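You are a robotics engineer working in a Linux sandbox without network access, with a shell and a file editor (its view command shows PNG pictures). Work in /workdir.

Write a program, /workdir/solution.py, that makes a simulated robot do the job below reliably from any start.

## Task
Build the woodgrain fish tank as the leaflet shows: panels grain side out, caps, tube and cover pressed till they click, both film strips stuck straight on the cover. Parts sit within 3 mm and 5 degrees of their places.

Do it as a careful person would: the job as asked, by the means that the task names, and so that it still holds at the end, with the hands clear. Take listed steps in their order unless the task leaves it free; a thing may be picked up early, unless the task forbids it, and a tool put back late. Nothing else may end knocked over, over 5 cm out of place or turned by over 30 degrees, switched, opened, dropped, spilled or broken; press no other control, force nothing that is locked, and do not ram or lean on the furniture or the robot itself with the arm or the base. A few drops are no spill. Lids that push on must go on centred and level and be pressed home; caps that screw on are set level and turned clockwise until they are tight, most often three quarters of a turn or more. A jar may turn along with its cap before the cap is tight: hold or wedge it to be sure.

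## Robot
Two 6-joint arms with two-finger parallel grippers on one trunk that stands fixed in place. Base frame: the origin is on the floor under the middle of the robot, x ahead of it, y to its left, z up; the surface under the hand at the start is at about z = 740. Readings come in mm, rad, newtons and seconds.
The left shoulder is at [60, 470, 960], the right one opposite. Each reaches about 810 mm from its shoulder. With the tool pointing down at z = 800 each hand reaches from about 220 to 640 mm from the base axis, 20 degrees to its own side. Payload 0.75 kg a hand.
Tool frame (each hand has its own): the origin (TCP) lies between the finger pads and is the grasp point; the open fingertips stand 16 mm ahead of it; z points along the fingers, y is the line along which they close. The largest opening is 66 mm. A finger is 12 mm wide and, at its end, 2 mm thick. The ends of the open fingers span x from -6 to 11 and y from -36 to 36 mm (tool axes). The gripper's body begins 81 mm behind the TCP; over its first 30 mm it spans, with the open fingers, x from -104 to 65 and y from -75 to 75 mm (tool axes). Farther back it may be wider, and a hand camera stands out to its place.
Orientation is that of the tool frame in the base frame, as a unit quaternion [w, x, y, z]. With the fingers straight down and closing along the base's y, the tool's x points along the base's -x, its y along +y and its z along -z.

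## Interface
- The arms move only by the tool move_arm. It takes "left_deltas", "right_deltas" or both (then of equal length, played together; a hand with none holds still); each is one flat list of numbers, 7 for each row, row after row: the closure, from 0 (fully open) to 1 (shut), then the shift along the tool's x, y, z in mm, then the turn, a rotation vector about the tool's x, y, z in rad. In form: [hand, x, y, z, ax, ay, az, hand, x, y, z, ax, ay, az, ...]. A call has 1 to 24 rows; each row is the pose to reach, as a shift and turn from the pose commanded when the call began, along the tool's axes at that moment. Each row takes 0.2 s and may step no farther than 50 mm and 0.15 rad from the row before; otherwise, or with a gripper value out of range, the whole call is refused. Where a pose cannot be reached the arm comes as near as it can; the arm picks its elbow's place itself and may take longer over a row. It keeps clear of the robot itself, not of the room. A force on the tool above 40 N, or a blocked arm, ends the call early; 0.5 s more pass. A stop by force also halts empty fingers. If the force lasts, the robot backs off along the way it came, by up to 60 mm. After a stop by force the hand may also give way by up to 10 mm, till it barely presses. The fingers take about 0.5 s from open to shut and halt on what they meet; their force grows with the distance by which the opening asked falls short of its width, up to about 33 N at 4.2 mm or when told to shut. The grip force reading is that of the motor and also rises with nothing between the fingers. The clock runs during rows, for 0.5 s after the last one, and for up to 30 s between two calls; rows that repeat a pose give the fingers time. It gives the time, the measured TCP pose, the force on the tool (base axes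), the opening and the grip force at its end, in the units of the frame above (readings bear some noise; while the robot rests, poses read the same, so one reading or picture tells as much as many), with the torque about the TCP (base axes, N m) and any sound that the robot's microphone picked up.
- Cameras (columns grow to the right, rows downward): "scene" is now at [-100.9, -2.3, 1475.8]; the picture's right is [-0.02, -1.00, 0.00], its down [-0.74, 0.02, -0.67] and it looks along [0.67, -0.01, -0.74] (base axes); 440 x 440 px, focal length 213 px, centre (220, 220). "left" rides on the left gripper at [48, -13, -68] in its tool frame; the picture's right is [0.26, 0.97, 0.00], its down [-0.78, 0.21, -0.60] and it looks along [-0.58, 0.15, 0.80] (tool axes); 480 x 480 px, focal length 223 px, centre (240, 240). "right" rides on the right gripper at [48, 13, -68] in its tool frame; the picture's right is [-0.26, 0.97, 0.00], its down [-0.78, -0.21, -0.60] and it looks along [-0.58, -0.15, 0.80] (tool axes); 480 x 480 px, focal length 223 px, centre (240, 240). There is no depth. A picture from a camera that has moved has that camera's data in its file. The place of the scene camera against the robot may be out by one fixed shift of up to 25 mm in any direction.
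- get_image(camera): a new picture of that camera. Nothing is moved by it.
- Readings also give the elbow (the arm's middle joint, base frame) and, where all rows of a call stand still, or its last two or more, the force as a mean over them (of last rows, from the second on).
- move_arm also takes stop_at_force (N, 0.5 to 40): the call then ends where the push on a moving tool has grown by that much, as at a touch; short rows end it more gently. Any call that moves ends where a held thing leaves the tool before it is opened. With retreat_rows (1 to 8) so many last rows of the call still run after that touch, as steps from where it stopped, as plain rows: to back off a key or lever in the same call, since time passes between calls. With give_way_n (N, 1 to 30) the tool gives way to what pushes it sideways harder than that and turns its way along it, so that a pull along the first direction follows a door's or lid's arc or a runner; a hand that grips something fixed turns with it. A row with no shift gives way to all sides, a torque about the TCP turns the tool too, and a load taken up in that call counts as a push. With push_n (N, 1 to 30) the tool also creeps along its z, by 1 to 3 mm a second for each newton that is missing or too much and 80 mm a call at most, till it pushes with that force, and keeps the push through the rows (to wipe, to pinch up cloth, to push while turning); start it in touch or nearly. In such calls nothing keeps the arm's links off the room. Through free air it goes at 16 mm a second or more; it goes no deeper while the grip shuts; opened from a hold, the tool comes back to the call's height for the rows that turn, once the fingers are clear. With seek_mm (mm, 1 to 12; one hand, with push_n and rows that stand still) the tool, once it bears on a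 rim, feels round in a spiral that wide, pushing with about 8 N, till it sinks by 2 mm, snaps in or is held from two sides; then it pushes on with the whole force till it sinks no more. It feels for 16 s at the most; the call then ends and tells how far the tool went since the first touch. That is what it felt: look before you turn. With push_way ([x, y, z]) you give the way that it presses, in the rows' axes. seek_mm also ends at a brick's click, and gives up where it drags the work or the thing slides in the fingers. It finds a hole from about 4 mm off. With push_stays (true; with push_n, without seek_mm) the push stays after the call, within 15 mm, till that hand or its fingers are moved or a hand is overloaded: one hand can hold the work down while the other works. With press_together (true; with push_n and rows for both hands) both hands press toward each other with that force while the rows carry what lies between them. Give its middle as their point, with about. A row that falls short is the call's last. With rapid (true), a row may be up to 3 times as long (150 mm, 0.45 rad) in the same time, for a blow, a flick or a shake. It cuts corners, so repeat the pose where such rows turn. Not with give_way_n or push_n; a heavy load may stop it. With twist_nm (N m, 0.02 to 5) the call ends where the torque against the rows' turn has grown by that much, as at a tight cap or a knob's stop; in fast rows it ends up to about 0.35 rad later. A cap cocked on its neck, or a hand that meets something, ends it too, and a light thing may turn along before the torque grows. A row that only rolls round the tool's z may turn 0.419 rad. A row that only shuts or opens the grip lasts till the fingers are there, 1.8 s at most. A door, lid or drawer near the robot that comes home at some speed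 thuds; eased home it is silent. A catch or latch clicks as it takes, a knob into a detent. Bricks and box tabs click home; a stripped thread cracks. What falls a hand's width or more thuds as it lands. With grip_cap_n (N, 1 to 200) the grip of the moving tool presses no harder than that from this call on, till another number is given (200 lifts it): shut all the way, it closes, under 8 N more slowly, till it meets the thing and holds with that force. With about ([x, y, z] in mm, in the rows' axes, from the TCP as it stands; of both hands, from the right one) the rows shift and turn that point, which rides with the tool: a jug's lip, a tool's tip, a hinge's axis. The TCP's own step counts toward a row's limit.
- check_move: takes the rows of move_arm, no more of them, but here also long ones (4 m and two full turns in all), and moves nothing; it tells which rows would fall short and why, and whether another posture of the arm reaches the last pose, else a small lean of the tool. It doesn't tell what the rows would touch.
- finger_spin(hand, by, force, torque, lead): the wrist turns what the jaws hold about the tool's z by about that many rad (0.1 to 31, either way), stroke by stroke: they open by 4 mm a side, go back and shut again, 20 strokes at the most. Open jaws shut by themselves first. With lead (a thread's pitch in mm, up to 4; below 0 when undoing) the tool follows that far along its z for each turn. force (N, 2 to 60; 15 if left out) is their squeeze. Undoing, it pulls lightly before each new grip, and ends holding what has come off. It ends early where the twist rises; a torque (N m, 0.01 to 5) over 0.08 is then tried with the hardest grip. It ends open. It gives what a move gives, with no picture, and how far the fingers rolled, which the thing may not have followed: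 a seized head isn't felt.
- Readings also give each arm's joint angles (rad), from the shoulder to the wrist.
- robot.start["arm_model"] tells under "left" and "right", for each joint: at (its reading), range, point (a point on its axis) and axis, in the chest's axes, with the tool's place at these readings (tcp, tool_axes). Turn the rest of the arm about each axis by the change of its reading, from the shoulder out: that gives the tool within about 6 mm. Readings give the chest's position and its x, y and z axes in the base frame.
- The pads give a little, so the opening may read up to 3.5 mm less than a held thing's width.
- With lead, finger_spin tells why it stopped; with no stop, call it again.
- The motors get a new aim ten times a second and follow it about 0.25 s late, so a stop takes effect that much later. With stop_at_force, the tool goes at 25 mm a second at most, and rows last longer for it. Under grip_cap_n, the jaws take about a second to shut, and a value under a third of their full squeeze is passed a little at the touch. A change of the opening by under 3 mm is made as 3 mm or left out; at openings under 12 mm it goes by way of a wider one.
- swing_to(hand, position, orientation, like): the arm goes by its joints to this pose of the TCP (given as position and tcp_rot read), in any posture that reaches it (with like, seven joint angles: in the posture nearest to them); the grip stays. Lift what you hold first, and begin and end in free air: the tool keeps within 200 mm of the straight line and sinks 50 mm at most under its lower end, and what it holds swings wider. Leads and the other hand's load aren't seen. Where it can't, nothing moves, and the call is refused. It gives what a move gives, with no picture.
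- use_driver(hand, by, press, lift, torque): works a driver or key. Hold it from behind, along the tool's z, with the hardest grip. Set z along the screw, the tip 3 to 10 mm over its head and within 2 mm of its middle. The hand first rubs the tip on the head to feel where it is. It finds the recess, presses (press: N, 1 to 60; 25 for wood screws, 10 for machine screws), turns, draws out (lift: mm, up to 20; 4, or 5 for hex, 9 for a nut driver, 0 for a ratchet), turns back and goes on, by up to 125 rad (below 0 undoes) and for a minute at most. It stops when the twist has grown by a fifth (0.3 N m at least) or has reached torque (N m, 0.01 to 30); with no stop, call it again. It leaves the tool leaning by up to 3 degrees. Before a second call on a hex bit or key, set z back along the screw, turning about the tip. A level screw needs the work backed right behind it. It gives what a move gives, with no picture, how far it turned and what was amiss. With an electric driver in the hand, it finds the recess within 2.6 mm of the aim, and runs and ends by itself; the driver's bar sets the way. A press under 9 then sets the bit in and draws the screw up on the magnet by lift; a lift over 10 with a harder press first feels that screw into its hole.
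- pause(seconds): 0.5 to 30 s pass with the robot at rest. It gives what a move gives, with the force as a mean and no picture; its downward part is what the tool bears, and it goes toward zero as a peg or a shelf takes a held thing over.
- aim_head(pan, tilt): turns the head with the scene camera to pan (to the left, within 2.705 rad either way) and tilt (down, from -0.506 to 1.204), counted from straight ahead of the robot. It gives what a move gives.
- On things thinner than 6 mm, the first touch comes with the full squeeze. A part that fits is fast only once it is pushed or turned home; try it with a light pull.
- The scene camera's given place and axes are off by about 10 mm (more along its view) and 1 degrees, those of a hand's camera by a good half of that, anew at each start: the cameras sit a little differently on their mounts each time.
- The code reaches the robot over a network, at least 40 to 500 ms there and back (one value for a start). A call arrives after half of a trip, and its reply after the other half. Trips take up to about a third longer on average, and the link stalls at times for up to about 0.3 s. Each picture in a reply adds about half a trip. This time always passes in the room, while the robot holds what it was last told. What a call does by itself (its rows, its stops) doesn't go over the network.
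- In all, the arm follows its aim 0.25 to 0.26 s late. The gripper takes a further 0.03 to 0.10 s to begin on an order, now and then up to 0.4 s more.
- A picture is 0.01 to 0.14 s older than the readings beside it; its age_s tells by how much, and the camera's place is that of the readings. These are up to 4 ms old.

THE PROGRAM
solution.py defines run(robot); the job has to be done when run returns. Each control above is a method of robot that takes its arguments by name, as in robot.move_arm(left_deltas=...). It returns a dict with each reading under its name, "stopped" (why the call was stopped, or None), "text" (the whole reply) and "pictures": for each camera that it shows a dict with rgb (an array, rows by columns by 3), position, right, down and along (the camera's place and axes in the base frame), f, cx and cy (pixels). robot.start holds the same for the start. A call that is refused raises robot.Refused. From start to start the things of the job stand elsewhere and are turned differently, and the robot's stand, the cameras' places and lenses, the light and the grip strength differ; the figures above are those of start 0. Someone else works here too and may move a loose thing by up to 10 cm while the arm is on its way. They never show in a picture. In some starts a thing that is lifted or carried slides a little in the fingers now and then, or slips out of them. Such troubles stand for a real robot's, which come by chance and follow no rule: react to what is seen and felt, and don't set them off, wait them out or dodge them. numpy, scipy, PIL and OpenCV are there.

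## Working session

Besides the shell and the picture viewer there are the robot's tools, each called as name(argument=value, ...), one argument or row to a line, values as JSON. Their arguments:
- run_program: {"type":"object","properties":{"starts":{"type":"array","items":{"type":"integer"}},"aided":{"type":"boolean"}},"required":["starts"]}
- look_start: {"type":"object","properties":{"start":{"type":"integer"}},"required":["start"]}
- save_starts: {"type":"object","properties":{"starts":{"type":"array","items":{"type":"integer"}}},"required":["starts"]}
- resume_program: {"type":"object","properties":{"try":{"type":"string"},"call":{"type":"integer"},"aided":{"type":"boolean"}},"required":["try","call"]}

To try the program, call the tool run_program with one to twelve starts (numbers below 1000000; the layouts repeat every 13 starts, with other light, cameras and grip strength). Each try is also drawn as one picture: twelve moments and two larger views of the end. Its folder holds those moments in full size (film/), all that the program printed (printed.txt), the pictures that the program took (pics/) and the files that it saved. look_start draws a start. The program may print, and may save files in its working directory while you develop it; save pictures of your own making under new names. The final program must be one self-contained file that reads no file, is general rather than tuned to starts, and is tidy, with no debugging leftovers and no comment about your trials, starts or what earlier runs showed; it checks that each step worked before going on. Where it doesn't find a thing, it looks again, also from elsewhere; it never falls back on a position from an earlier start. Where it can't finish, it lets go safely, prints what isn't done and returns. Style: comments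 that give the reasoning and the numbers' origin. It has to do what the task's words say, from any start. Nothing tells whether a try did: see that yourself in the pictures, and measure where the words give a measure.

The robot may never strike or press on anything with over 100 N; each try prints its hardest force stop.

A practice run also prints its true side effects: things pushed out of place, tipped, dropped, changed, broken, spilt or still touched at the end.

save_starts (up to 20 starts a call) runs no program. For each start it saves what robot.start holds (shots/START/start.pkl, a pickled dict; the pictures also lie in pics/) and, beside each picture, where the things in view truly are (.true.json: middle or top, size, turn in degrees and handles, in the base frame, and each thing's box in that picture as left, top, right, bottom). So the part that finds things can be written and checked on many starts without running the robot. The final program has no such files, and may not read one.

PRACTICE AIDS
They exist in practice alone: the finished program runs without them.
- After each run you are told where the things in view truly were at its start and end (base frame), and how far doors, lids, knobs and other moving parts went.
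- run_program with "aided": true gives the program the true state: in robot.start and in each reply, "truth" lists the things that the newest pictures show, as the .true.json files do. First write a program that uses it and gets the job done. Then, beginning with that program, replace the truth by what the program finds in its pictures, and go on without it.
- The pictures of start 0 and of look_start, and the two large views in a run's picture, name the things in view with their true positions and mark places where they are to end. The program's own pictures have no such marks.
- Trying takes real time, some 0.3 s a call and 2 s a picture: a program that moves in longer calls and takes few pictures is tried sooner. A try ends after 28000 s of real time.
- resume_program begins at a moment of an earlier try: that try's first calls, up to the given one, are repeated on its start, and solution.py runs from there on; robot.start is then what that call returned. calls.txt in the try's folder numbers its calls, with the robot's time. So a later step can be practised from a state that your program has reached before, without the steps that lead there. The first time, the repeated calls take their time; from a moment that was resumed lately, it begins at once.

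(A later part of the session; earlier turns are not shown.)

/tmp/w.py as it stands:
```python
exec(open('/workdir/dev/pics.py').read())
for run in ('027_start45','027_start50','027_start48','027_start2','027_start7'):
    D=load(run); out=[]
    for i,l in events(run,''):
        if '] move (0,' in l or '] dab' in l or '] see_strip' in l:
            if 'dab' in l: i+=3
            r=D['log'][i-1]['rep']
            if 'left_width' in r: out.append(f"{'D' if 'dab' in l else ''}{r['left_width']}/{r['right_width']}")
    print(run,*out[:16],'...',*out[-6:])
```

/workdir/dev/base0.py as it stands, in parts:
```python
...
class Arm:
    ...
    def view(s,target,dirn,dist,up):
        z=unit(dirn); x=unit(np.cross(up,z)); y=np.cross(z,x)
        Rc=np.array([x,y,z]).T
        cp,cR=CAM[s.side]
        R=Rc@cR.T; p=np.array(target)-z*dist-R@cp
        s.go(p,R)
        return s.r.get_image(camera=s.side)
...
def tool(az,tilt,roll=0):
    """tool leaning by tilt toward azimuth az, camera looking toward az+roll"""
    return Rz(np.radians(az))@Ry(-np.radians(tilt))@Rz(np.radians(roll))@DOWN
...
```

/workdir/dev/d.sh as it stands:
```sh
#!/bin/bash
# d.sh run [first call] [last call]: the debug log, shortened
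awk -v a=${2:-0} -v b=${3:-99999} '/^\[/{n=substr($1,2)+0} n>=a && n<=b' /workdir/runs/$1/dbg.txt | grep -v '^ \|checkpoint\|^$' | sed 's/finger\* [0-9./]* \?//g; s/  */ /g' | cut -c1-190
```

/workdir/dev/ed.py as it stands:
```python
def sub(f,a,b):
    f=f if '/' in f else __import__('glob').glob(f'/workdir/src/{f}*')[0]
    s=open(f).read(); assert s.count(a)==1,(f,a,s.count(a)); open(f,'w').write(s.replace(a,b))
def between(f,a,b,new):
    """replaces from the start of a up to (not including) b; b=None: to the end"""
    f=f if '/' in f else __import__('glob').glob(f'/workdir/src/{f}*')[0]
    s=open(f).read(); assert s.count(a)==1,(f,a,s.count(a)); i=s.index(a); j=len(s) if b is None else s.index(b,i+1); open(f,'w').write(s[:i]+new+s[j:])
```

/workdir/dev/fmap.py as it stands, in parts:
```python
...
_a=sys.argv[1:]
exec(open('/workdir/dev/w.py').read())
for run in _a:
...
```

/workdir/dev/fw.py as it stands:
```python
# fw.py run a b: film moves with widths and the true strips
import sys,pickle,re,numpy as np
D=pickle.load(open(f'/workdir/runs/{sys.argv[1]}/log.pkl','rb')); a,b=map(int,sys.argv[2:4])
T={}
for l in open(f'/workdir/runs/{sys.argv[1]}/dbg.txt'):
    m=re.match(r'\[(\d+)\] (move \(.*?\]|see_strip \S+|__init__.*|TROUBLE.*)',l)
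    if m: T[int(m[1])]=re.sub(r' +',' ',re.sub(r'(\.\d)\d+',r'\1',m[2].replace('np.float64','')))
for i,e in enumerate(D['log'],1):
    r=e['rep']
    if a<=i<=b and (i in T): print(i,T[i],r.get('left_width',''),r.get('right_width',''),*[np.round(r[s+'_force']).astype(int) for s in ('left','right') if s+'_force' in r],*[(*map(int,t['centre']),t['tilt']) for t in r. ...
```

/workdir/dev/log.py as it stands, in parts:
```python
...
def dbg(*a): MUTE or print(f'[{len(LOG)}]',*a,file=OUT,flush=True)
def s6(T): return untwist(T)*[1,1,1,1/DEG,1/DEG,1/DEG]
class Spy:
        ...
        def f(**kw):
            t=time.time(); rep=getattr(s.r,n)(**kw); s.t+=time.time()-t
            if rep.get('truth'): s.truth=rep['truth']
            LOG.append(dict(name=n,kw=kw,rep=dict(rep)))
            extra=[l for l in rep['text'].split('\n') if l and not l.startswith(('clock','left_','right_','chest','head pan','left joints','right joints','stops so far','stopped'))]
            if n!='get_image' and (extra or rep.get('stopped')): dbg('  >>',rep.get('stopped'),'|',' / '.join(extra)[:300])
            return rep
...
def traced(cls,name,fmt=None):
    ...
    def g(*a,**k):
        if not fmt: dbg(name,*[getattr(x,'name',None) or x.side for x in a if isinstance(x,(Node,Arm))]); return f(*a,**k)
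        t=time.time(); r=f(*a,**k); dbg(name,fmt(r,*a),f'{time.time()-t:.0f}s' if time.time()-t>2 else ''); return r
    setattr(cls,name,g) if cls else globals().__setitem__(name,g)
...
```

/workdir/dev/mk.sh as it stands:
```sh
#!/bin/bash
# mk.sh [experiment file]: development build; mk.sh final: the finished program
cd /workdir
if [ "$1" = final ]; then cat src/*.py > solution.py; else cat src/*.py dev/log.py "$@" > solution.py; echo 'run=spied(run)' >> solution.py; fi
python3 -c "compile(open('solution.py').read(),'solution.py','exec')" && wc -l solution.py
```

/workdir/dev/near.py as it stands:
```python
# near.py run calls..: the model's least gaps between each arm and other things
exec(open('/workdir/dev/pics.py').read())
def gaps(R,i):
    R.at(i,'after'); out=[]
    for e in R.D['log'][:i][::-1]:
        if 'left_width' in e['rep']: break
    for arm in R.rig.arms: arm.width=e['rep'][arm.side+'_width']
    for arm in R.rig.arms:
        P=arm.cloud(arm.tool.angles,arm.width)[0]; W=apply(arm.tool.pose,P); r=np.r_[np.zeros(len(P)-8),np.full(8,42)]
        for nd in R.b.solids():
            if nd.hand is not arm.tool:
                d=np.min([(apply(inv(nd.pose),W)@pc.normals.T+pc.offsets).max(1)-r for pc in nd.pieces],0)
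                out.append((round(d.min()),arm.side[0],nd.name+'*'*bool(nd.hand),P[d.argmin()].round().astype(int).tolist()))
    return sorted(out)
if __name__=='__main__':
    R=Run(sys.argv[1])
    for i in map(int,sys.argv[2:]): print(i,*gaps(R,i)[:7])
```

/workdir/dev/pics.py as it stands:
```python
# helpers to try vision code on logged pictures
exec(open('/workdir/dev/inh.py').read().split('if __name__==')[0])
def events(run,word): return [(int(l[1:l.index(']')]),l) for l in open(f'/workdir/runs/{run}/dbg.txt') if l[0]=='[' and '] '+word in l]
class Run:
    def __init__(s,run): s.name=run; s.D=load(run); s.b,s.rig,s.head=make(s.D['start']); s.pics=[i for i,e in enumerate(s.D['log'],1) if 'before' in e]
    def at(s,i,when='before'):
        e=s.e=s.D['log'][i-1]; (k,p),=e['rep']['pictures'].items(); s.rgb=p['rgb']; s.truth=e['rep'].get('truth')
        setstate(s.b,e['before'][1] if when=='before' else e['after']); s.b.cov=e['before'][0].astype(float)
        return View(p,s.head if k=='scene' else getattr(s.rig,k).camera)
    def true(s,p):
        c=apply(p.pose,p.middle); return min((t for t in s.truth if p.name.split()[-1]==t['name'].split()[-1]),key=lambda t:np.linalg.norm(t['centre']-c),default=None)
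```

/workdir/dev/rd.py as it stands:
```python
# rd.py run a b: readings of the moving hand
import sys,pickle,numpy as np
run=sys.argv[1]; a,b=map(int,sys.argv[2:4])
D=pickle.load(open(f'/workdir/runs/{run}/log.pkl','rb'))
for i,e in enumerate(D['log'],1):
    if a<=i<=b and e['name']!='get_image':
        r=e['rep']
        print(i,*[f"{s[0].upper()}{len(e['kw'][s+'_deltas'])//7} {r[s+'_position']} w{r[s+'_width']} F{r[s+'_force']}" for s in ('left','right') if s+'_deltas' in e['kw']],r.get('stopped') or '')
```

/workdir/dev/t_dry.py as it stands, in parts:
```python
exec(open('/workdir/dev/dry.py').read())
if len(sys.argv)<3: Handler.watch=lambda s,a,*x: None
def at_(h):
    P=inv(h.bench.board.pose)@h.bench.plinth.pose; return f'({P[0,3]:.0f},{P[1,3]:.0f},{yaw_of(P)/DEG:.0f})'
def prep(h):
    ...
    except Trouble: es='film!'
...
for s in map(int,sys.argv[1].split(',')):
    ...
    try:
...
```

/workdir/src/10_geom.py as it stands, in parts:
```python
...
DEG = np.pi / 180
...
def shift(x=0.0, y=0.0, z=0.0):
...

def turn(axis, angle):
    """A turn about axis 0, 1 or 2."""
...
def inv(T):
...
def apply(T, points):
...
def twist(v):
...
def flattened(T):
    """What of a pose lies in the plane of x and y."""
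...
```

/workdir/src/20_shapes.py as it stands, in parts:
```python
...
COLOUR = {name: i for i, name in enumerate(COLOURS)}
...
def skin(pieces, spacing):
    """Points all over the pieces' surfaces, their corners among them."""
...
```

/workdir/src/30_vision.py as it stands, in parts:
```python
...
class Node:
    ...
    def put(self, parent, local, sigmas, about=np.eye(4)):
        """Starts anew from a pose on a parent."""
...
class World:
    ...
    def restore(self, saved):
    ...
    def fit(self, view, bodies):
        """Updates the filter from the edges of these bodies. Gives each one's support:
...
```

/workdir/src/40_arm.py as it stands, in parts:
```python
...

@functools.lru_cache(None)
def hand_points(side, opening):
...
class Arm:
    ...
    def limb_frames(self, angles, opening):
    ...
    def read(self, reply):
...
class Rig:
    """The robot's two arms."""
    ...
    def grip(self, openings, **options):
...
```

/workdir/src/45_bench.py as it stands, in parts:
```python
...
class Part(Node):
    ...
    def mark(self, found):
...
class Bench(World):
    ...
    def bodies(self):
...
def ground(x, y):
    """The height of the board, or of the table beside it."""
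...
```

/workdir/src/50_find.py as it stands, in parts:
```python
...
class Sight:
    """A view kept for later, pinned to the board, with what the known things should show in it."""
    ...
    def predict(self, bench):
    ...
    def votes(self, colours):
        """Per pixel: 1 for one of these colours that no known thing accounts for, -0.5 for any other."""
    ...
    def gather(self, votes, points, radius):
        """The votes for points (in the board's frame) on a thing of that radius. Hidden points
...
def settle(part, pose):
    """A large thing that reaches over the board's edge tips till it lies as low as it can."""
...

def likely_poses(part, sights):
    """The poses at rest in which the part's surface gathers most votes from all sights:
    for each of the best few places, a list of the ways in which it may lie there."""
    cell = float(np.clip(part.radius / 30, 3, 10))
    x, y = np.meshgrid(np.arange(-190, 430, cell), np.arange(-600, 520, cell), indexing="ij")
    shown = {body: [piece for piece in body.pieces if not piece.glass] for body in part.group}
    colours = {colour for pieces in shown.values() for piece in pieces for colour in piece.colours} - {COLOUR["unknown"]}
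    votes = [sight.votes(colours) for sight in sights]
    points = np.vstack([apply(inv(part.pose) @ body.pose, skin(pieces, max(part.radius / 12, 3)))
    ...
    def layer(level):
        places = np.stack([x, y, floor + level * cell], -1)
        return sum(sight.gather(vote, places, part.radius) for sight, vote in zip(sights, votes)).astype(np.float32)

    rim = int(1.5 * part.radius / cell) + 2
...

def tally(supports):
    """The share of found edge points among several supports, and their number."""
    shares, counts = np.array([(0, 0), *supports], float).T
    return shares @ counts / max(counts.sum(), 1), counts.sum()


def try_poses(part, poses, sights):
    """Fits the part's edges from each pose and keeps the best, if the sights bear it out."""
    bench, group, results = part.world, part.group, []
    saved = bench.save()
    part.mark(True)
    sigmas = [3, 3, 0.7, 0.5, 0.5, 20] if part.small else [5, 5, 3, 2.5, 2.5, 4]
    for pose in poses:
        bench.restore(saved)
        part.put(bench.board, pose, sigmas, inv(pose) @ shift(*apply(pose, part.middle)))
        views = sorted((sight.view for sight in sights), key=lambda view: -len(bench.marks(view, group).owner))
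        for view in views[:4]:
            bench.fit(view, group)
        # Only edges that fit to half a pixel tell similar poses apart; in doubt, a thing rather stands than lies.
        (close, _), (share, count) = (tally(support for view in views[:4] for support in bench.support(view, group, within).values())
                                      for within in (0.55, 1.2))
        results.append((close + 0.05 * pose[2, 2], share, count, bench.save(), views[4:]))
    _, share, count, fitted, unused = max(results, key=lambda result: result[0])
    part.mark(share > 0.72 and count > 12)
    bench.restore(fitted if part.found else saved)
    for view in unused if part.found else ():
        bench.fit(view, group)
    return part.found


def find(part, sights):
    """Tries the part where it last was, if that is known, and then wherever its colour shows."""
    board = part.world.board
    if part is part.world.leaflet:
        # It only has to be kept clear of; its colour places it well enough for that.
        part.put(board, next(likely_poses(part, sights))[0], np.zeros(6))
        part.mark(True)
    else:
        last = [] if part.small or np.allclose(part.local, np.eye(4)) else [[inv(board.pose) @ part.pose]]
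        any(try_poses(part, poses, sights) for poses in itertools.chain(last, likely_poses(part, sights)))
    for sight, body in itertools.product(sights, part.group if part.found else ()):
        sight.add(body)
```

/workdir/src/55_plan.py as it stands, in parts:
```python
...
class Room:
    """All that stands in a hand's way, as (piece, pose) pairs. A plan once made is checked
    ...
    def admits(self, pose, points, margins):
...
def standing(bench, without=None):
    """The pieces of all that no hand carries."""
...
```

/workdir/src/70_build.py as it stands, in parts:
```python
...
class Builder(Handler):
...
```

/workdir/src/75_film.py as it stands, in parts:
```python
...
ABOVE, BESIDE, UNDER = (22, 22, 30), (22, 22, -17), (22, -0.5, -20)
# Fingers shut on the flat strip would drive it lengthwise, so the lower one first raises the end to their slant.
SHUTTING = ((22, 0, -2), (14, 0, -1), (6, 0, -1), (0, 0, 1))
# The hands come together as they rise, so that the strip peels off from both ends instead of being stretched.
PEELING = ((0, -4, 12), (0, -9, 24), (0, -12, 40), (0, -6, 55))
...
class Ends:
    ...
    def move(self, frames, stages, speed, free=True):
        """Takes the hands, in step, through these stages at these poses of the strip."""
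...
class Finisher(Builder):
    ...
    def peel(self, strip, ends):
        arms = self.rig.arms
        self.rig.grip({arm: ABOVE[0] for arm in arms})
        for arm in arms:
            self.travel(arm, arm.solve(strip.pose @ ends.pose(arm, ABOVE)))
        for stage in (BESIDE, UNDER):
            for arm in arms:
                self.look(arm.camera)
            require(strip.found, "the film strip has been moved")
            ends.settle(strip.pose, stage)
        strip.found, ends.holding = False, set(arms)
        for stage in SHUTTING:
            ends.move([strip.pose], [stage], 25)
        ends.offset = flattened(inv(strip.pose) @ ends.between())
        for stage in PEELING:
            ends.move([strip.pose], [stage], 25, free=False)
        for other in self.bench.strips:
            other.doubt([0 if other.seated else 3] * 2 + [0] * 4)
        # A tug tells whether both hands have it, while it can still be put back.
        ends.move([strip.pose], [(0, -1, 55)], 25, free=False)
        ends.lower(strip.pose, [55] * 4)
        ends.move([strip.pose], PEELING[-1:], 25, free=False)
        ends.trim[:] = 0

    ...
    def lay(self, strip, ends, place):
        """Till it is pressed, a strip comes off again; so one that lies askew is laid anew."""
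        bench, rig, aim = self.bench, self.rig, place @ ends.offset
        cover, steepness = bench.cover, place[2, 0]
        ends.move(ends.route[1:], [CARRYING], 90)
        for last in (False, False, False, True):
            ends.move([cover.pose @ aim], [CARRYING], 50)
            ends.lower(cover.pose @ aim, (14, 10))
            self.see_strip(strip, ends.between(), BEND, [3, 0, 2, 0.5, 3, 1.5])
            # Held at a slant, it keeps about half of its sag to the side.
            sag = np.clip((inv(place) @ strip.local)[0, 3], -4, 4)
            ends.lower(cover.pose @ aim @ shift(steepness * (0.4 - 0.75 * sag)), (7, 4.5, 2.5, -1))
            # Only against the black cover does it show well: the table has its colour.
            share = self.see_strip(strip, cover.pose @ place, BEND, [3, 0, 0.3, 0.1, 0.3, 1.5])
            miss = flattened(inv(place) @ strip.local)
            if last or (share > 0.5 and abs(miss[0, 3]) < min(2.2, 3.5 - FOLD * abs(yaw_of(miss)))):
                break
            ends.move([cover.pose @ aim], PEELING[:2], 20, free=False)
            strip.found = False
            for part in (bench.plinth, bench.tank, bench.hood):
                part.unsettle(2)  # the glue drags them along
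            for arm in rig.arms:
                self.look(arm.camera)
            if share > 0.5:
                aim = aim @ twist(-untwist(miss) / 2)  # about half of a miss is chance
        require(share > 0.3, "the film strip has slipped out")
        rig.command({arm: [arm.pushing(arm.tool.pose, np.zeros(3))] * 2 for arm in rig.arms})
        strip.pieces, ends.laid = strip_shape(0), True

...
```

```bash
cd /workdir && grep -h "see_strip" runs/037_start106/dbg.txt | sed 's/  */ /g' | cut -c1-120; python dev/fw.py 037_start106 432 486 | cut -c1-150 | grep -v ", 14)\|, 7)\|, 4.5)"; for r in runs/037*; do grep -c "see_strip" $r/dbg.txt; done | tr '\n' ' '
```

```text
[437] see_strip 0.3884297520661157 [ 2.7 -0.5 10.4 -0.1 0.2 -1.3] 3s
[443] see_strip 0.46710526315789475 [-0.3 0. 0.3 0.1 0.2 -0.1] 3s
[451] see_strip 0.3983050847457627 [ 2.9 0.5 11.6 -0.4 -1.4 -1.1] 2s
[457] see_strip 0.4632352941176471 [ 0.9 -0. -0.4 -0. -0.1 -0.4] 3s
[465] see_strip 0.3898305084745763 [ 3.4 1.3 11.3 -1.6 -0.7 -1.1] 2s
[471] see_strip 0.42657342657342656 [ 0.6 -0. 0.3 0. 0.1 -0.7] 3s
[479] see_strip 0.375 [ 3.5 0.6 9.9 0. 0.2 -1.6] 3s
[485] see_strip 0.5266666666666666 [-0.5 0. 0.5 0.1 0.3 -0.4] 3s
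[517] see_strip 0.6363636363636364 [ 0.1 -1.1 0. -0. -0. 0.5] 
[553] see_strip 0.6274509803921569 [-0.6 -0.7 12.8 0.2 0.2 -0.1] 3s
[559] see_strip 0.7421875 [-0.9 0. 0.2 -0.1 0.2 -0.3] 3s
[591] see_strip 0.8023255813953488 [-0.4 -0.5 0.1 -0. 0. 0.1] 
432 move (0, -2, 28) [-1.5 1.2 26.2 -0.6 0.3 -0.5] 0.0 0.0 [ 1 -1 -1] [-5 -1 -1] (522, 44, 944, 1) (365, 50, 772, 0)
433 move (0, -2, 28) [-0.5 1. 28.4 0. -0.2 -0.5] 0.0 0.0 [-2  1  0] [2 1 0] (524, 45, 943, 1) (365, 50, 772, 0)
435 move (0, (0.6), 10) [-2. -1.1 8.9 0.4 0.3 -0.6] 0.0 0.0 [ 1 -2 -1] [-2  0 -1] (523, 43, 927, 0) (365, 50, 772, 0)
437 see_strip 0.3   (523, 43, 927, 0) (365, 50, 772, 0)
440 move (0, (0.1), 2.5) [-1.7 -0.2 2.4 1.2 0.1 -0.7] 0.0 0.0 [ 2 -1  0] [6 3 0] (524, 44, 920, 1) (365, 50, 772, 0)
441 move (0, (0.0), -1) [-1.4 -0.5 1. 0.7 0.2 -0.5] 0.0 0.0 [ 3 -2  2] [1 1 3] (524, 43, 918, 0) (365, 50, 772, 0)
443 see_strip 0.4   (524, 43, 918, 0) (365, 50, 772, 0)
444 move (0, -9, 24) [-1.4 0.1 19. -0.1 0.2 -0.7] 0.0 0.0 [ 0 -1 -2] [ 2  2 -1] (523, 43, 928, 0) (365, 50, 772, 0)
447 move (0, -2, 28) [-2.9 0.1 24.3 -0.7 0.1 0.2] 0.0 0.0 [ 1 -3 -1] [-3  2 -2] (520, 43, 937, 1) (365, 50, 772, 0)
449 move (0, (0.2), 10) [-2. -0.4 10.6 0.6 0. 0.3] 0.0 0.0 [-3 -1 -1] [ 1  3 -1] (522, 43, 930, 0) (365, 50, 772, 0)
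451 see_strip 0.3   (522, 43, 930, 0) (365, 50, 772, 0)
454 move (0, (0.2), 2.5) [-2.9 -0.5 2.3 0.4 0.2 -0. ] 0.0 0.0 [-2 -2  0] [-2  2 -2] (521, 43, 921, 0) (365, 50, 772, 0)
455 move (0, (0.1), -1) [-1.6 -0.2 1.4 0.7 0. -0.1] 0.0 0.0 [-3  0  0] [0 2 0] (523, 43, 920, 0) (365, 50, 772, 0)
457 see_strip 0.4   (523, 43, 920, 0) (365, 50, 772, 0)
458 move (0, -9, 24) [-0.5 0. 23.8 -1.3 -0. -0.1] 0.0 0.0 [ 1 -1 -1] [2 2 1] (522, 43, 931, 0) (365, 50, 772, 0)
461 move (0, -2, 28) [ 0.1 0.5 30.1 -1.8 -0.3 0.1] 0.0 0.0 [ 1 -1  1] [2 2 1] (524, 43, 945, 2) (365, 50, 772, 0)
463 move (0, (0.6), 10) [-2. -0.5 9.6 -0.6 0.2 0.1] 0.0 0.0 [ 4 -3  0] [1 3 0] (523, 44, 928, 2) (365, 50, 772, 0)
465 see_strip 0.3   (523, 44, 928, 2) (365, 50, 772, 0)
468 move (0, (0.7), 2.5) [-2.5 -0.7 3.3 0.8 0.3 0.2] 0.0 0.0 [-2 -2  0] [2 3 0] (523, 43, 921, 0) (365, 50, 772, 0)
469 move (0, (0.8), -1) [-1.2 -1.2 1.2 0.8 0.1 -0. ] 0.0 0.0 [ 3 -2  4] [3 3 1] (524, 43, 918, 0) (365, 50, 772, 0)
471 see_strip 0.4   (525, 43, 919, 0) (365, 50, 772, 0)
472 move (0, -9, 24) [-0.8 -0.2 19.8 0.2 0.3 0.2] 0.0 0.0 [-2  0 -2] [ 0  2 -1] (523, 43, 928, 1) (365, 50, 772, 0)
475 move (0, -2, 28) [-1.9 -0.2 25.5 -0.7 0.4 -0. ] 0.0 0.0 [ 3 -4 -2] [ 0  3 -1] (521, 42, 938, 2) (365, 50, 772, 0)
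477 move (0, (-1.0), 10) [-1.4 -0.3 7.9 0.2 0.1 0.2] 0.0 0.0 [ 5 -2  0] [ 0  1 -1] (523, 42, 926, 0) (365, 50, 772, 0)
479 see_strip 0.3   (523, 42, 927, 0) (365, 50, 772, 0)
482 move (0, (1.1), 2.5) [-2. -0.1 2.5 -0.4 0.1 -0. ] 0.0 0.0 [ 2 -2 -1] [ 0  2 -1] (522, 42, 921, 1) (365, 50, 772, 0)
483 move (0, (1.2), -1) [-1.6 -0.6 0.6 -0.9 0. 0. ] 0.0 0.0 [ 4 -3  2] [4 4 0] (523, 42, 919, 0) (365, 50, 772, 0)
485 see_strip 0.5   (523, 42, 919, 0) (365, 50, 772, 0)
6 12 6 6 6 6 6 0 6 6 6 6 
```

```bash
cd /workdir && cat dev/creep.py; python dev/creep.py cover 037; python dev/rd.py 037_start113 386 394; dev/d.sh 037_start113 381 415
```

```text
# creep.py name runs..: where the pad's spot lies on the held part, picture by picture
import sys
_a=sys.argv[1:]
exec(open('/workdir/dev/pics.py').read())
import glob
for f in [f for a in _a[1:] for f in sorted(glob.glob(f'/workdir/runs/{a}*/log.pkl'))]:
    R=Run(f.split('/')[-2]); out=[]; held=None
    for i in R.pics:
        R.at(i,'after'); p=next((p for p in R.b.parts if isinstance(p.parent,Tool) and _a[0] in p.name),None)
        if p is not held and p: out.append('|')
        held=p
        if p:
            t=apply(inv(p.local),TIP); tr=R.true(p); clock=next(e['rep']['clock'] for e in R.D['log'][:i][::-1] if 'clock' in e['rep'])
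            if out[-1]=='|': t0=clock; out.append(f'y{t[1]:.0f}')
            out.append(f"{clock-t0:.0f}s:{t[2]:.1f}/{tr['tilt'] if tr else '?'}")
    print(R.name[4:],*out)
start105 | y-30 0s:8.4/0 8s:8.4/1 15s:8.4/1 18s:8.4/0 18s:8.4/0 23s:8.5/0 38s:8.6/0
start106 | y-29 0s:8.1/0 6s:8.7/3 13s:8.7/3 16s:8.6/1 16s:8.6/0 20s:8.6/0 35s:8.7/0
start107 | y-15 0s:7.9/0 5s:8.0/1 10s:8.1/1 12s:8.1/0 12s:8.1/0 16s:8.2/0 30s:8.4/0
start108 | y-30 0s:7.9/0 6s:7.7/1 13s:7.7/0 16s:7.7/1 16s:7.7/1 20s:8.0/1 34s:8.3/0
start109 | y-29 0s:8.1/0 7s:8.0/1 16s:7.9/1 18s:8.0/1 18s:8.0/1 22s:8.4/0 35s:8.6/0
start110 | y-15 0s:8.4/1 6s:8.7/1 12s:8.6/1 15s:8.5/0 15s:8.5/0 20s:8.7/0 37s:8.8/0
start111 | y-15 0s:8.1/0 6s:8.2/1 10s:8.3/0 13s:8.2/0 13s:8.2/0 16s:8.8/0 30s:8.9/0
start112
start113 | y-30 0s:8.3/0 5s:8.2/1 10s:8.1/1 12s:8.2/0 12s:8.2/0 16s:8.2/0 29s:8.2/0
start115 | y-15 0s:8.0/0 13s:8.1/1 17s:8.0/1 19s:7.9/1 19s:8.0/1 23s:8.2/0 37s:8.1/0
start116 | y-30 0s:8.8/0 6s:8.6/1 11s:8.6/1 14s:8.6/0 14s:8.5/0 20s:8.6/0 36s:8.8/0
start117 | y-1 0s:7.8/1 12s:7.9/1 18s:7.8/1 21s:7.8/0 21s:7.8/0 25s:8.1/0 40s:8.1/0
387 R7 [415.8, -278.5, 764.0] w65.9 F[-1.1, -0.5, -0.5] 
388 R4 [415.5, -278.5, 763.9] w65.9 F[0.4, 0.2, -1.2] 
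389 R5 [416.1, -278.4, 763.7] w65.9 F[-2.2, 0.5, 2.6] 
390 R4 [415.7, -278.8, 763.6] w55.1 F[-0.5, -0.6, 0.6] 
391 R7 [415.3, -280.6, 807.3] w0.0 F[-1.3, -0.5, -0.1] stopped in row 5 (right hand): the held thing left the tool; the commanded pose is now the measured one
392 R4 [415.1, -280.6, 807.3] w65.9 F[-1.6, 0.0, 0.6] 
393 R19 [326.8, -444.2, 1064.3] w65.9 F[-0.7, 0.3, -0.9] 
394 
[381] look l 0.90/351 cap 0.67/15
[381] SEATED [0. 0. 0. 0. 0. 0.]
[381] ===== 14 advance cover clock None
[381] plan_route cover right 1.5 at [ 0. -24. 12.] dir [ 0. 0.6 -0.8] to [504. 37. 882.] 
[381] pick cover right
[386] look r 1.00/478
[390] clasp True width 55.1 off [ 0.1 0. -0.8 0. -0.2 0. ] 
[391] >> stopped in row 5 (right hand): the held thing left the tool; the commanded pose is now the measured one | 
[391] TROUBLE stopped on the way
[394] search
[395] look s 0.96/157
[397] look l 0.96/612
[399] look l 0.90/676 hood 0.67/67 cap 0.67/9 cap 0.55/11
[402] look r 0.99/633
[404] look r 0.93/576
[405] find cover True [ -31. -301. -0. 0. -0. -1.] 3s
[405] plan_route cover right 1.6 at [ 0. -39. 11.] dir [ 0. 0.7 -0.7] to [504. 37. 882.] 
[405] pick cover right
[407] look r 1.00/476
[411] clasp True width 55.1 off [ 0.1 0. -0.7 0. -0.1 0. ] 
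[413] look r 0.99/384 cover* 1.00/198
[413] plan_route cover right 0.8 at [ -0. -39. 11.] dir [ 0. 0.7 -0.7] to [504. 37. 882.] 
[413] insert right
[415] look r 0.98/347 cover* 0.99/139
```

```bash
cd /workdir && grep -h "see_strip" runs/03[57]*/dbg.txt | sed 's/  */ /g; s/\[ /[/' | awk '{z=$6+0; if (z<3) printf "%.2f ", $3}' | tr ' ' '\n' | sort | head -20 | tr '\n' ' '; cat exp/full.py; cat dev/rs.sh; cat dev/t_find.py | head -40
```

```text
0.43 0.46 0.47 0.51 0.53 0.63 0.64 0.67 0.67 0.70 0.71 0.71 0.71 0.71 0.72 0.73 0.73 0.73 0.73 0.73 # the whole job, with a checkpoint before each step; after a resume it skips the steps done
_W,_persist=Worker,Worker.persist
def persist(s,step,*a):
    s.count=getattr(s,'count',-1)+1
    if not s.more.get('count',0)<=s.count<=globals().get('LAST',99): return
    if s.count: checkpoint(s,count=s.count)
    dbg('=====',s.count,step.__name__,a[0][0].name if a and isinstance(a[0],list) else '',f'clock {LOG[-1]["rep"].get("clock") if LOG else 0}')
    _persist(s,step,*a)
Worker.persist=persist
def Worker(robot): return builder(robot,_W)
#!/bin/bash
# rs.sh run ck : registers the checkpoint and prints the call to resume at
echo "$1/ck$2.pkl" >> /workdir/dev/resume.txt
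awk -v n=$2 '$1+0<=n && $1+0>0 && !/get_image/ {l=$0} END{print l}' /workdir/runs/$1/calls.txt | cut -c1-80
exec(open('/workdir/dev/replay.py').read())
_t=tally; R=[]
def tally(s): r=_t(s); R.append(r[0]); return r
for run in sorted(glob.glob('runs/010_*'))[int(sys.argv[1])::2]:
    D=pickle.load(open(run+'/log.pkl','rb')); b,rig,head=make(D['start']); TT=alltruth(D); S=[]; sights=[]
    tu=[t for t in TT if t['name']=='lamp tube'][0]; TB=truepose(tu); TB[2,3]=749; TB=TB@shift(110,300)
    L=D['log']; D['log']=L[:4]+L[14:16]+L[4:14]+L[27:29]+L[17:27]; t0=time.time()
    for i,arm,v,p in pictures(D,rig,head):
        if not arm: find_board(b,v)
        else: b.fit(v,arm.fingers)
        s=b.fit(v,[b.board,*b.strips,*b.panels,b.tube]); sights.append(Sight(b,v))
    o=[run[14:]]
    for p in b.parts:
        if p.found: continue
        R.clear(); find(p,sights)
        E=[show6(inv(truepose(t))@TB@p.local)[[0,1,5]] for t in TT if t['name'].split()[-1]==p.name] or [np.zeros(3)]
        if p.name!='leaflet': o.append(f"{p.name[:2]}{'' if p.found else '!!'}{'L' if p.local[2,2]<.5 else ''} {'/'.join(f'{s*100:.0f}' for s in sorted(R)[::-1][:2])} {min(E,key=lambda e:np.hypot(*e[:2])).round().astype(int)[:2 if p.name=='cap' else 3].tolist()}".replace(', ',','))
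    print(*o,f'{time.time()-t0:.0f}s')
```

```bash
cd /workdir && tar czf bak/13.tgz src && cat > /tmp/e.py <<'E'
exec(open('/workdir/dev/ed.py').read())
between('50','def likely_poses(part, sights):','    @functools.lru_cache(None)','''class Poll:
    """The votes of all sights on where a part's surface is."""

    def __init__(self, part, sights):
        shown = {body: [piece for piece in body.pieces if not piece.glass] for body in part.group}
        colours = {colour for pieces in shown.values() for piece in pieces for colour in piece.colours} - {COLOUR["unknown"]}
        self.part, self.votes = part, {sight: sight.votes(colours) for sight in sights}
        self.points = np.vstack([apply(inv(part.pose) @ body.pose, skin(pieces, max(part.radius / 12, 3)))
                                 for body, pieces in shown.items()])
        if part.small:  # its outline is blurred into what lies round it, so only its core counts
            self.points = part.middle + 0.65 * (self.points - part.middle)

    def at(self, places):
        return sum(sight.gather(votes, places, self.part.radius) for sight, votes in self.votes.items())


def likely_poses(poll):
    """The poses at rest in which the part's surface gathers most votes: for each
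    of the best few places, a list of the ways in which it may lie there."""
    part, points = poll.part, poll.points
    cell = float(np.clip(part.radius / 30, 3, 10))
    x, y = np.meshgrid(np.arange(-190, 430, cell), np.arange(-600, 520, cell), indexing="ij")
    floor = part.world.floor(x, y) if part.small else ground(x, y)

''')
sub('50','''        places = np.stack([x, y, floor + level * cell], -1)
        return sum(sight.gather(vote, places, part.radius) for sight, vote in zip(sights, votes)).astype(np.float32)
''','''        return poll.at(np.stack([x, y, floor + level * cell], -1)).astype(np.float32)
''')
sub('50','''def tally(supports):''','''def tumbled_poses(poll, pose):
    """The likeliest poses near this one for a long part that has fallen on or against something. For each
    way in which it may have rolled, a cloud of guesses is drawn ever tighter round those with most votes."""
    part, options = poll.part, []
    place = shift(*apply(pose, part.middle)) @ turn(2, np.arctan2(-pose[0, 1], pose[1, 1]))
    for end, roll in itertools.product((0, 180), range(0, 360, 15)):
        rolled = turn(2, end * DEG) @ turn(1, roll * DEG) @ shift(*-part.middle)
        points, best = apply(rolled, poll.points[::2]), np.array([[0, 0, 8, 0, 0, 0]] * 10)
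        for reach in np.geomspace(15, 1.5, 6):
            jitter = part.world.random.normal(size=(150, 6)) * reach * [1, 1, 0.7, 0.5 * DEG, 0, 0.5 * DEG]
            guesses = np.vstack([best, np.tile(best, (15, 1)) + jitter])
            scores = poll.at(np.array([apply(place @ twist(guess), points) for guess in guesses])).mean(1)
            best = guesses[np.argsort(-scores)[:10]]
        options.append((scores.max(), place @ twist(best.mean(0)) @ rolled))
    return [pose for _, pose in sorted(options, key=lambda option: -option[0])[:12]]


def fallen_pose(part):
    """Where the part would be if it had dropped straight down from where it last was, as back into its holder."""
    room, pose = Room(standing(part.world, part)), part.pose
    fall = next((z for z in range(0, 400, 2) if not room.admits(shift(z=-z) @ pose, part.skin, -1.5)), 2) - 2
    return inv(part.world.board.pose) @ shift(z=-fall) @ pose


def tally(supports):''')
between('50','''    _, share, count, fitted, unused = max(''','''    for view in unused''','''    _, share, count, fitted, unused = max(results, key=lambda result: result[0])
    bench.restore(fitted)
    # The leaflet shows pictures of the parts, but nothing lies inside it.
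    leaflet = Room([(piece, bench.leaflet.pose) for piece in bench.leaflet.pieces])
    part.mark(share > 0.72 and count > 12 and (not bench.leaflet.found or leaflet.admits(part.pose, part.skin, -10)))
    bench.restore(fitted if part.found else saved)
''')
between('50','''def find(part, sights):''','''    for sight, body in itertools''','''def find(part, sights):
    """Tries the part under where it last was, if that is known, and then wherever its colour shows."""
    def options():
        known = not part.small and not np.allclose(part.local, np.eye(4))
        firsts = [fallen_pose(part)] if known else []
        yield from ([pose] for pose in firsts)
        for poses in likely_poses(poll):
            firsts.append(poses[0])
            yield poses
        yield from (tumbled_poses(poll, pose) for pose in firsts[:3] if known)

    poll = Poll(part, sights)
    if part is part.world.leaflet:
        # It only has to be kept clear of; its colour places it well enough for that.
        part.put(part.world.board, next(likely_poses(poll))[0], np.zeros(6))
        part.mark(True)
    else:
        any(try_poses(part, poses, sights) for poses in options())
''')
sub('50','''else [5, 5, 3, 2.5, 2.5, 4]''','''else [5, 5, 3, 2.5, 2.5, 4]''')
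# film
sub('75','''# Fingers shut on the flat strip would drive it lengthwise, so the lower one first raises the end to their slant.
SHUTTING = ((22, 0, -2), (14, 0, -1), (6, 0, -1), (0, 0, 1))''','''# Fingers shut on the flat strip would drive it lengthwise, so the lower one first raises the end to their
# slant. So would a hand that moved while the other was still open: the last stage leaves the TCP where it is.
SHUTTING = ((22, 0, -2), (14, 0, -1), (6, 1.7, -1.5))''')
sub('75','''        ends.offset = flattened(inv(strip.pose) @ ends.between())
''','''        ends.settle(strip.pose, SHUTTING[-1], moved=True)
        self.rig.grip({arm: 0.0 for arm in arms})
        ends.offset = flattened(inv(strip.pose) @ ends.between())
''')
E
python /tmp/e.py; grep -n "SHUTTING" src/*.py
```

```text
src/75_film.py:16:SHUTTING = ((22, 0, -2), (14, 0, -1), (6, 1.7, -1.5))
src/75_film.py:37:        stages = [(strip.pose, stage) for stage in (ABOVE, BESIDE, UNDER, SHUTTING[0])]
src/75_film.py:140:        for stage in SHUTTING:
src/75_film.py:142:        ends.settle(strip.pose, SHUTTING[-1], moved=True)
src/75_film.py:206:            ends.move([home], PEELING[1::-1] + SHUTTING[-1:], 25, free=False)
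```

```bash
cd /workdir && cat > /tmp/e.py <<'E'
exec(open('/workdir/dev/ed.py').read())
sub('75','''SHUTTING = ((22, 0, -2), (14, 0, -1), (6, 1.7, -1.5))''','''SHUTTING, SHUT = ((22, 0, -2), (14, 0, -1), (6, 1.7, -1.5)), (0, 0, 1)''')
sub('75','''slant. So would a hand that moved while the other was still open: the last stage leaves the TCP where it is.''','''slant. So would a hand that moved while the other was still open; the last 6 mm are shut with the TCP at rest.''')
sub('75','''        for stage in SHUTTING:
            ends.move([strip.pose], [stage], 25)
        ends.settle(strip.pose, SHUTTING[-1], moved=True)
''','''        for stage in SHUTTING[:-1]:
            ends.move([strip.pose], [stage], 25)
        ends.settle(strip.pose, SHUTTING[-1])
''')
sub('75','''PEELING[1::-1] + SHUTTING[-1:]''','''[*PEELING[1::-1], SHUT]''')
sub('75','''            if last or (share > 0.5 and''','''            if last or (share > 0.4 and''')
sub('75','''            if share > 0.5:
''','''            if share > 0.4:
''')
E
python /tmp/e.py; grep -n "likely_poses\|import" dev/*.py exp/*.py | grep likely | cut -c1-120
cat > dev/refind.py <<'E'
# refind.py run first last name: repeats a search on the logged pictures first..last
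exec(open('/workdir/dev/w.py').read())
run,a,z,name=sys.argv[1],int(sys.argv[2]),int(sys.argv[3]),sys.argv[4]
R=Run(run); b=R.b; kept=[]
for i in [p for p in R.pics if a<=p<=z]:
    v=R.at(i,'after')
    if i==max(p for p in R.pics if p<=z): R.at(i); b.fit(v,b.bodies())
    for arm in R.rig.arms:
        w=next(e['rep'][arm.side+'_width'] for e in R.D['log'][:i][::-1] if 'left_width' in e['rep'])
        for limb,fr in zip(arm.limbs,arm.limb_frames(arm.tool.joints,w)): limb.local=fr
    s=Sight(b,v); kept.append((s,s.view.camera.local))
sights=[s for s,_ in kept]
for s,l in kept: s.view.camera.put(b.board,l,[1,1,1,.1,.1,.1])
part=next(p for p in b.parts if name in p.name and not p.found)
_tp=try_poses;_t=tally;Q=[]
def tally(s): r=_t(s); Q.append(r); return r
def try_poses(part,poses,sights):
    Q.clear(); t=time.time(); r=_tp(part,poses,sights); print(len(poses),r,s6(poses[0]),' '.join(f'{a[0]:.2f},{c[0]:.2f}/{c[1]:.0f}' for a,c in zip(Q[::2],Q[1::2])),f'{time.time()-t:.0f}s'); return r
if len(sys.argv)>5: fallen_pose=lambda part,f=fallen_pose: shift(12,10,8)@f(part)@turn(1,1.0)
for s in sights: s.predict(b)
find(part,sights); print(part.found,s6(part.local),apply(part.pose,part.middle),[(t['centre'],t['tilt']) for t in R.truth if name.split()[-1] in t['name']])
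E
python dev/refind.py 037_start112 66 76 "long panel"; python dev/refind.py 037_start112 66 76 "long panel" x
```

```text
1 True [-49.5 280.3   7.3  -0.1  -4.3  -0.1] 0.76,0.82/159 0s
True [-50.3 273.2   8.4   0.4   0.1   0.2] [437.2 323.9 776.5] [([445.0, 322.0, 777.0], 0), ([481.0, 330.0, 777.0], 5), ([367.0, 330.0, 777.0], 5), ([405.0, 330.0, 777.0], 5)]
1 False [-37.5 290.3  15.3  -0.   53.   -0.1] 0.25,0.32/117 0s
3 False [269.5 397.6  -7.  -14.1 -80.  -16.6] 0.00,0.00/9 0.17,0.20/60 0.50,1.00/1 1s
7 False [279.8 424.9  -7.  -14.1 -80.  -16.6] 0.00,0.00/0 0.00,0.00/1 0.00,0.00/0 0.21,0.31/45 0.18,0.27/30 0.18,0.32/22 0.07,0.00/4 1s
7 False [264.4 476.6  -7.  -62.9 -62.9 -73.1] 0.00,0.00/0 0.00,0.25/4 0.18,0.27/30 0.18,0.36/22 0.00,0.00/0 0.13,0.24/29 0.07,0.00/4 1s
2 True [253.3 148.2  -7.    7.9 -89.8   7.9] 0.98,0.95/60 0.08,0.17/81 0s
True [254.6 147.7  -5.5   6.3 -89.4   5.7] [722.4 196.4 742.4] [([445.0, 322.0, 777.0], 0), ([481.0, 330.0, 777.0], 5), ([367.0, 330.0, 777.0], 5), ([405.0, 330.0, 777.0], 5)]
```

```bash
cd /workdir && cat > /tmp/e.py <<'E'
exec(open('/workdir/dev/ed.py').read())
between('50','''    # The leaflet shows pictures''','''    bench.restore(fitted if''','''    # The leaflet's foot and its pictures can pass for a part, but nothing lies under it.
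    leaflet = Room([(piece, shift(z=-20) @ bench.leaflet.pose) for piece in bench.leaflet.pieces])
    part.mark(share > 0.72 and count > 12 and leaflet.admits(part.pose, part.skin, -5))
''')
E
python /tmp/e.py; python dev/refind.py 037_start112 66 76 "long panel" x
```

```text
1 False [-37.5 290.3  15.3  -0.   53.   -0.1] 0.25,0.32/117 0s
3 False [269.5 397.6  -7.  -14.1 -80.  -16.6] 0.00,0.00/9 0.17,0.20/60 0.50,1.00/1 0s
7 False [279.8 424.9  -7.  -14.1 -80.  -16.6] 0.00,0.00/0 0.00,0.00/1 0.00,0.00/0 0.21,0.31/45 0.18,0.27/30 0.18,0.32/22 0.07,0.00/4 1s
7 False [264.4 476.6  -7.  -62.9 -62.9 -73.1] 0.00,0.00/0 0.00,0.25/4 0.18,0.27/30 0.18,0.36/22 0.00,0.00/0 0.13,0.24/29 0.07,0.00/4 1s
2 False [253.3 148.2  -7.    7.9 -89.8   7.9] 0.98,0.95/60 0.08,0.17/81 0s
12 True [-52.2 275.5  20.4   1.2  -0.    0.5] 0.69,0.83/163 0.58,0.66/202 0.26,0.52/149 0.29,0.51/126 0.55,0.67/141 0.68,0.75/208 0.59,0.80/156 0.59,0.81/153 0.43,0.59/194 0.22,0.30/215 0.55,0.63/209 0.52,0.65/149 3s
True [-50.2 274.2  16.5   0.9   0.6   0.1] [437.5 324.8 784.5] [([445.0, 322.0, 777.0], 0), ([481.0, 330.0, 777.0], 5), ([367.0, 330.0, 777.0], 5), ([405.0, 330.0, 777.0], 5)]
```

```bash
cd /workdir && grep -h "find leaflet" runs/03*/dbg.txt | sed 's/\[ */[/g' | awk '{print $5}' | tr -d '[' | sort -n | sed -n '1,3p;$p' | tr '\n' ' '; cat > exp/drop.py <<'E'
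# lets go of some parts in mid-air, to practise finding and taking them again
_clasp=Builder.clasp; DROPS={}
def clasp(s,arm,part,grasp):
    r=_clasp(s,arm,part,grasp)
    if not DROPS:
        g=DROPS['g']=np.random.default_rng(int(abs(s.first['left_position'][2]*977+s.first['right_position'][1]*131)))
        DROPS['todo']=[s.bench.panels[g.integers(4)],*g.choice([s.bench.tank,s.bench.hood,s.bench.tube,s.bench.cover,s.bench.cover],2,replace=False)]
    if r and part in DROPS['todo']:
        DROPS['todo']=[p for p in DROPS['todo'] if p is not part]; part.fuse=int(DROPS['g'].choice([DROPS['g'].integers(2,5),DROPS['g'].integers(8,24)]))
    return r
Builder.clasp=clasp
_cm2=Rig.command
def cm2(s,tracks,**k):
    arm=next((a for a in tracks if a.held and hasattr(a.held,'fuse')),None)
    if arm and len(tracks)==1 and len(tracks[arm])>3 and np.abs(tracks[arm][-1]-arm.aim).max()>0.03:
        part,track=arm.held,tracks[arm]
        if part.fuse>=len(track)-3: part.fuse-=len(track)-3
        else:
            j=part.fuse; del part.fuse; track=track[:j+3]; wide=1-min(arm.grasp.width+7,66)/66
            if j>19: _cm2(s,{arm:track[:10]}); track=track[10:]; j-=10
            def rows(c,f=arm.rows):
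                r=np.reshape(f(c),(-1,7)); r[-3:,0]=wide; return r.ravel().tolist()
            arm.rows=rows; _cm2(s,{arm:track},**k); del arm.rows
            _cm2(s,{arm:[arm.tool.joints]*4}); arm.adrift=True
            dbg('DROP',part.name,apply(part.pose,part.middle)); return False
    return _cm2(s,tracks,**k)
Rig.command=cm2
E
dev/mk.sh exp/drop.py exp/full.py; cd /workdir && timeout 500 python dev/t_dry.py 0 2>&1 | tail -5
```

```text
307. 307. 307. 351. 2697 solution.py
0 slide (31,-14,-0)[00000000000000,4s] panL >ho panL capL Pl16 capR Pr8 capR Pl0 capR Pr0 (31,-14,-0)[000000,2s] tanL hooR tubR Pr45 covR Pr30 film OK 22s
```

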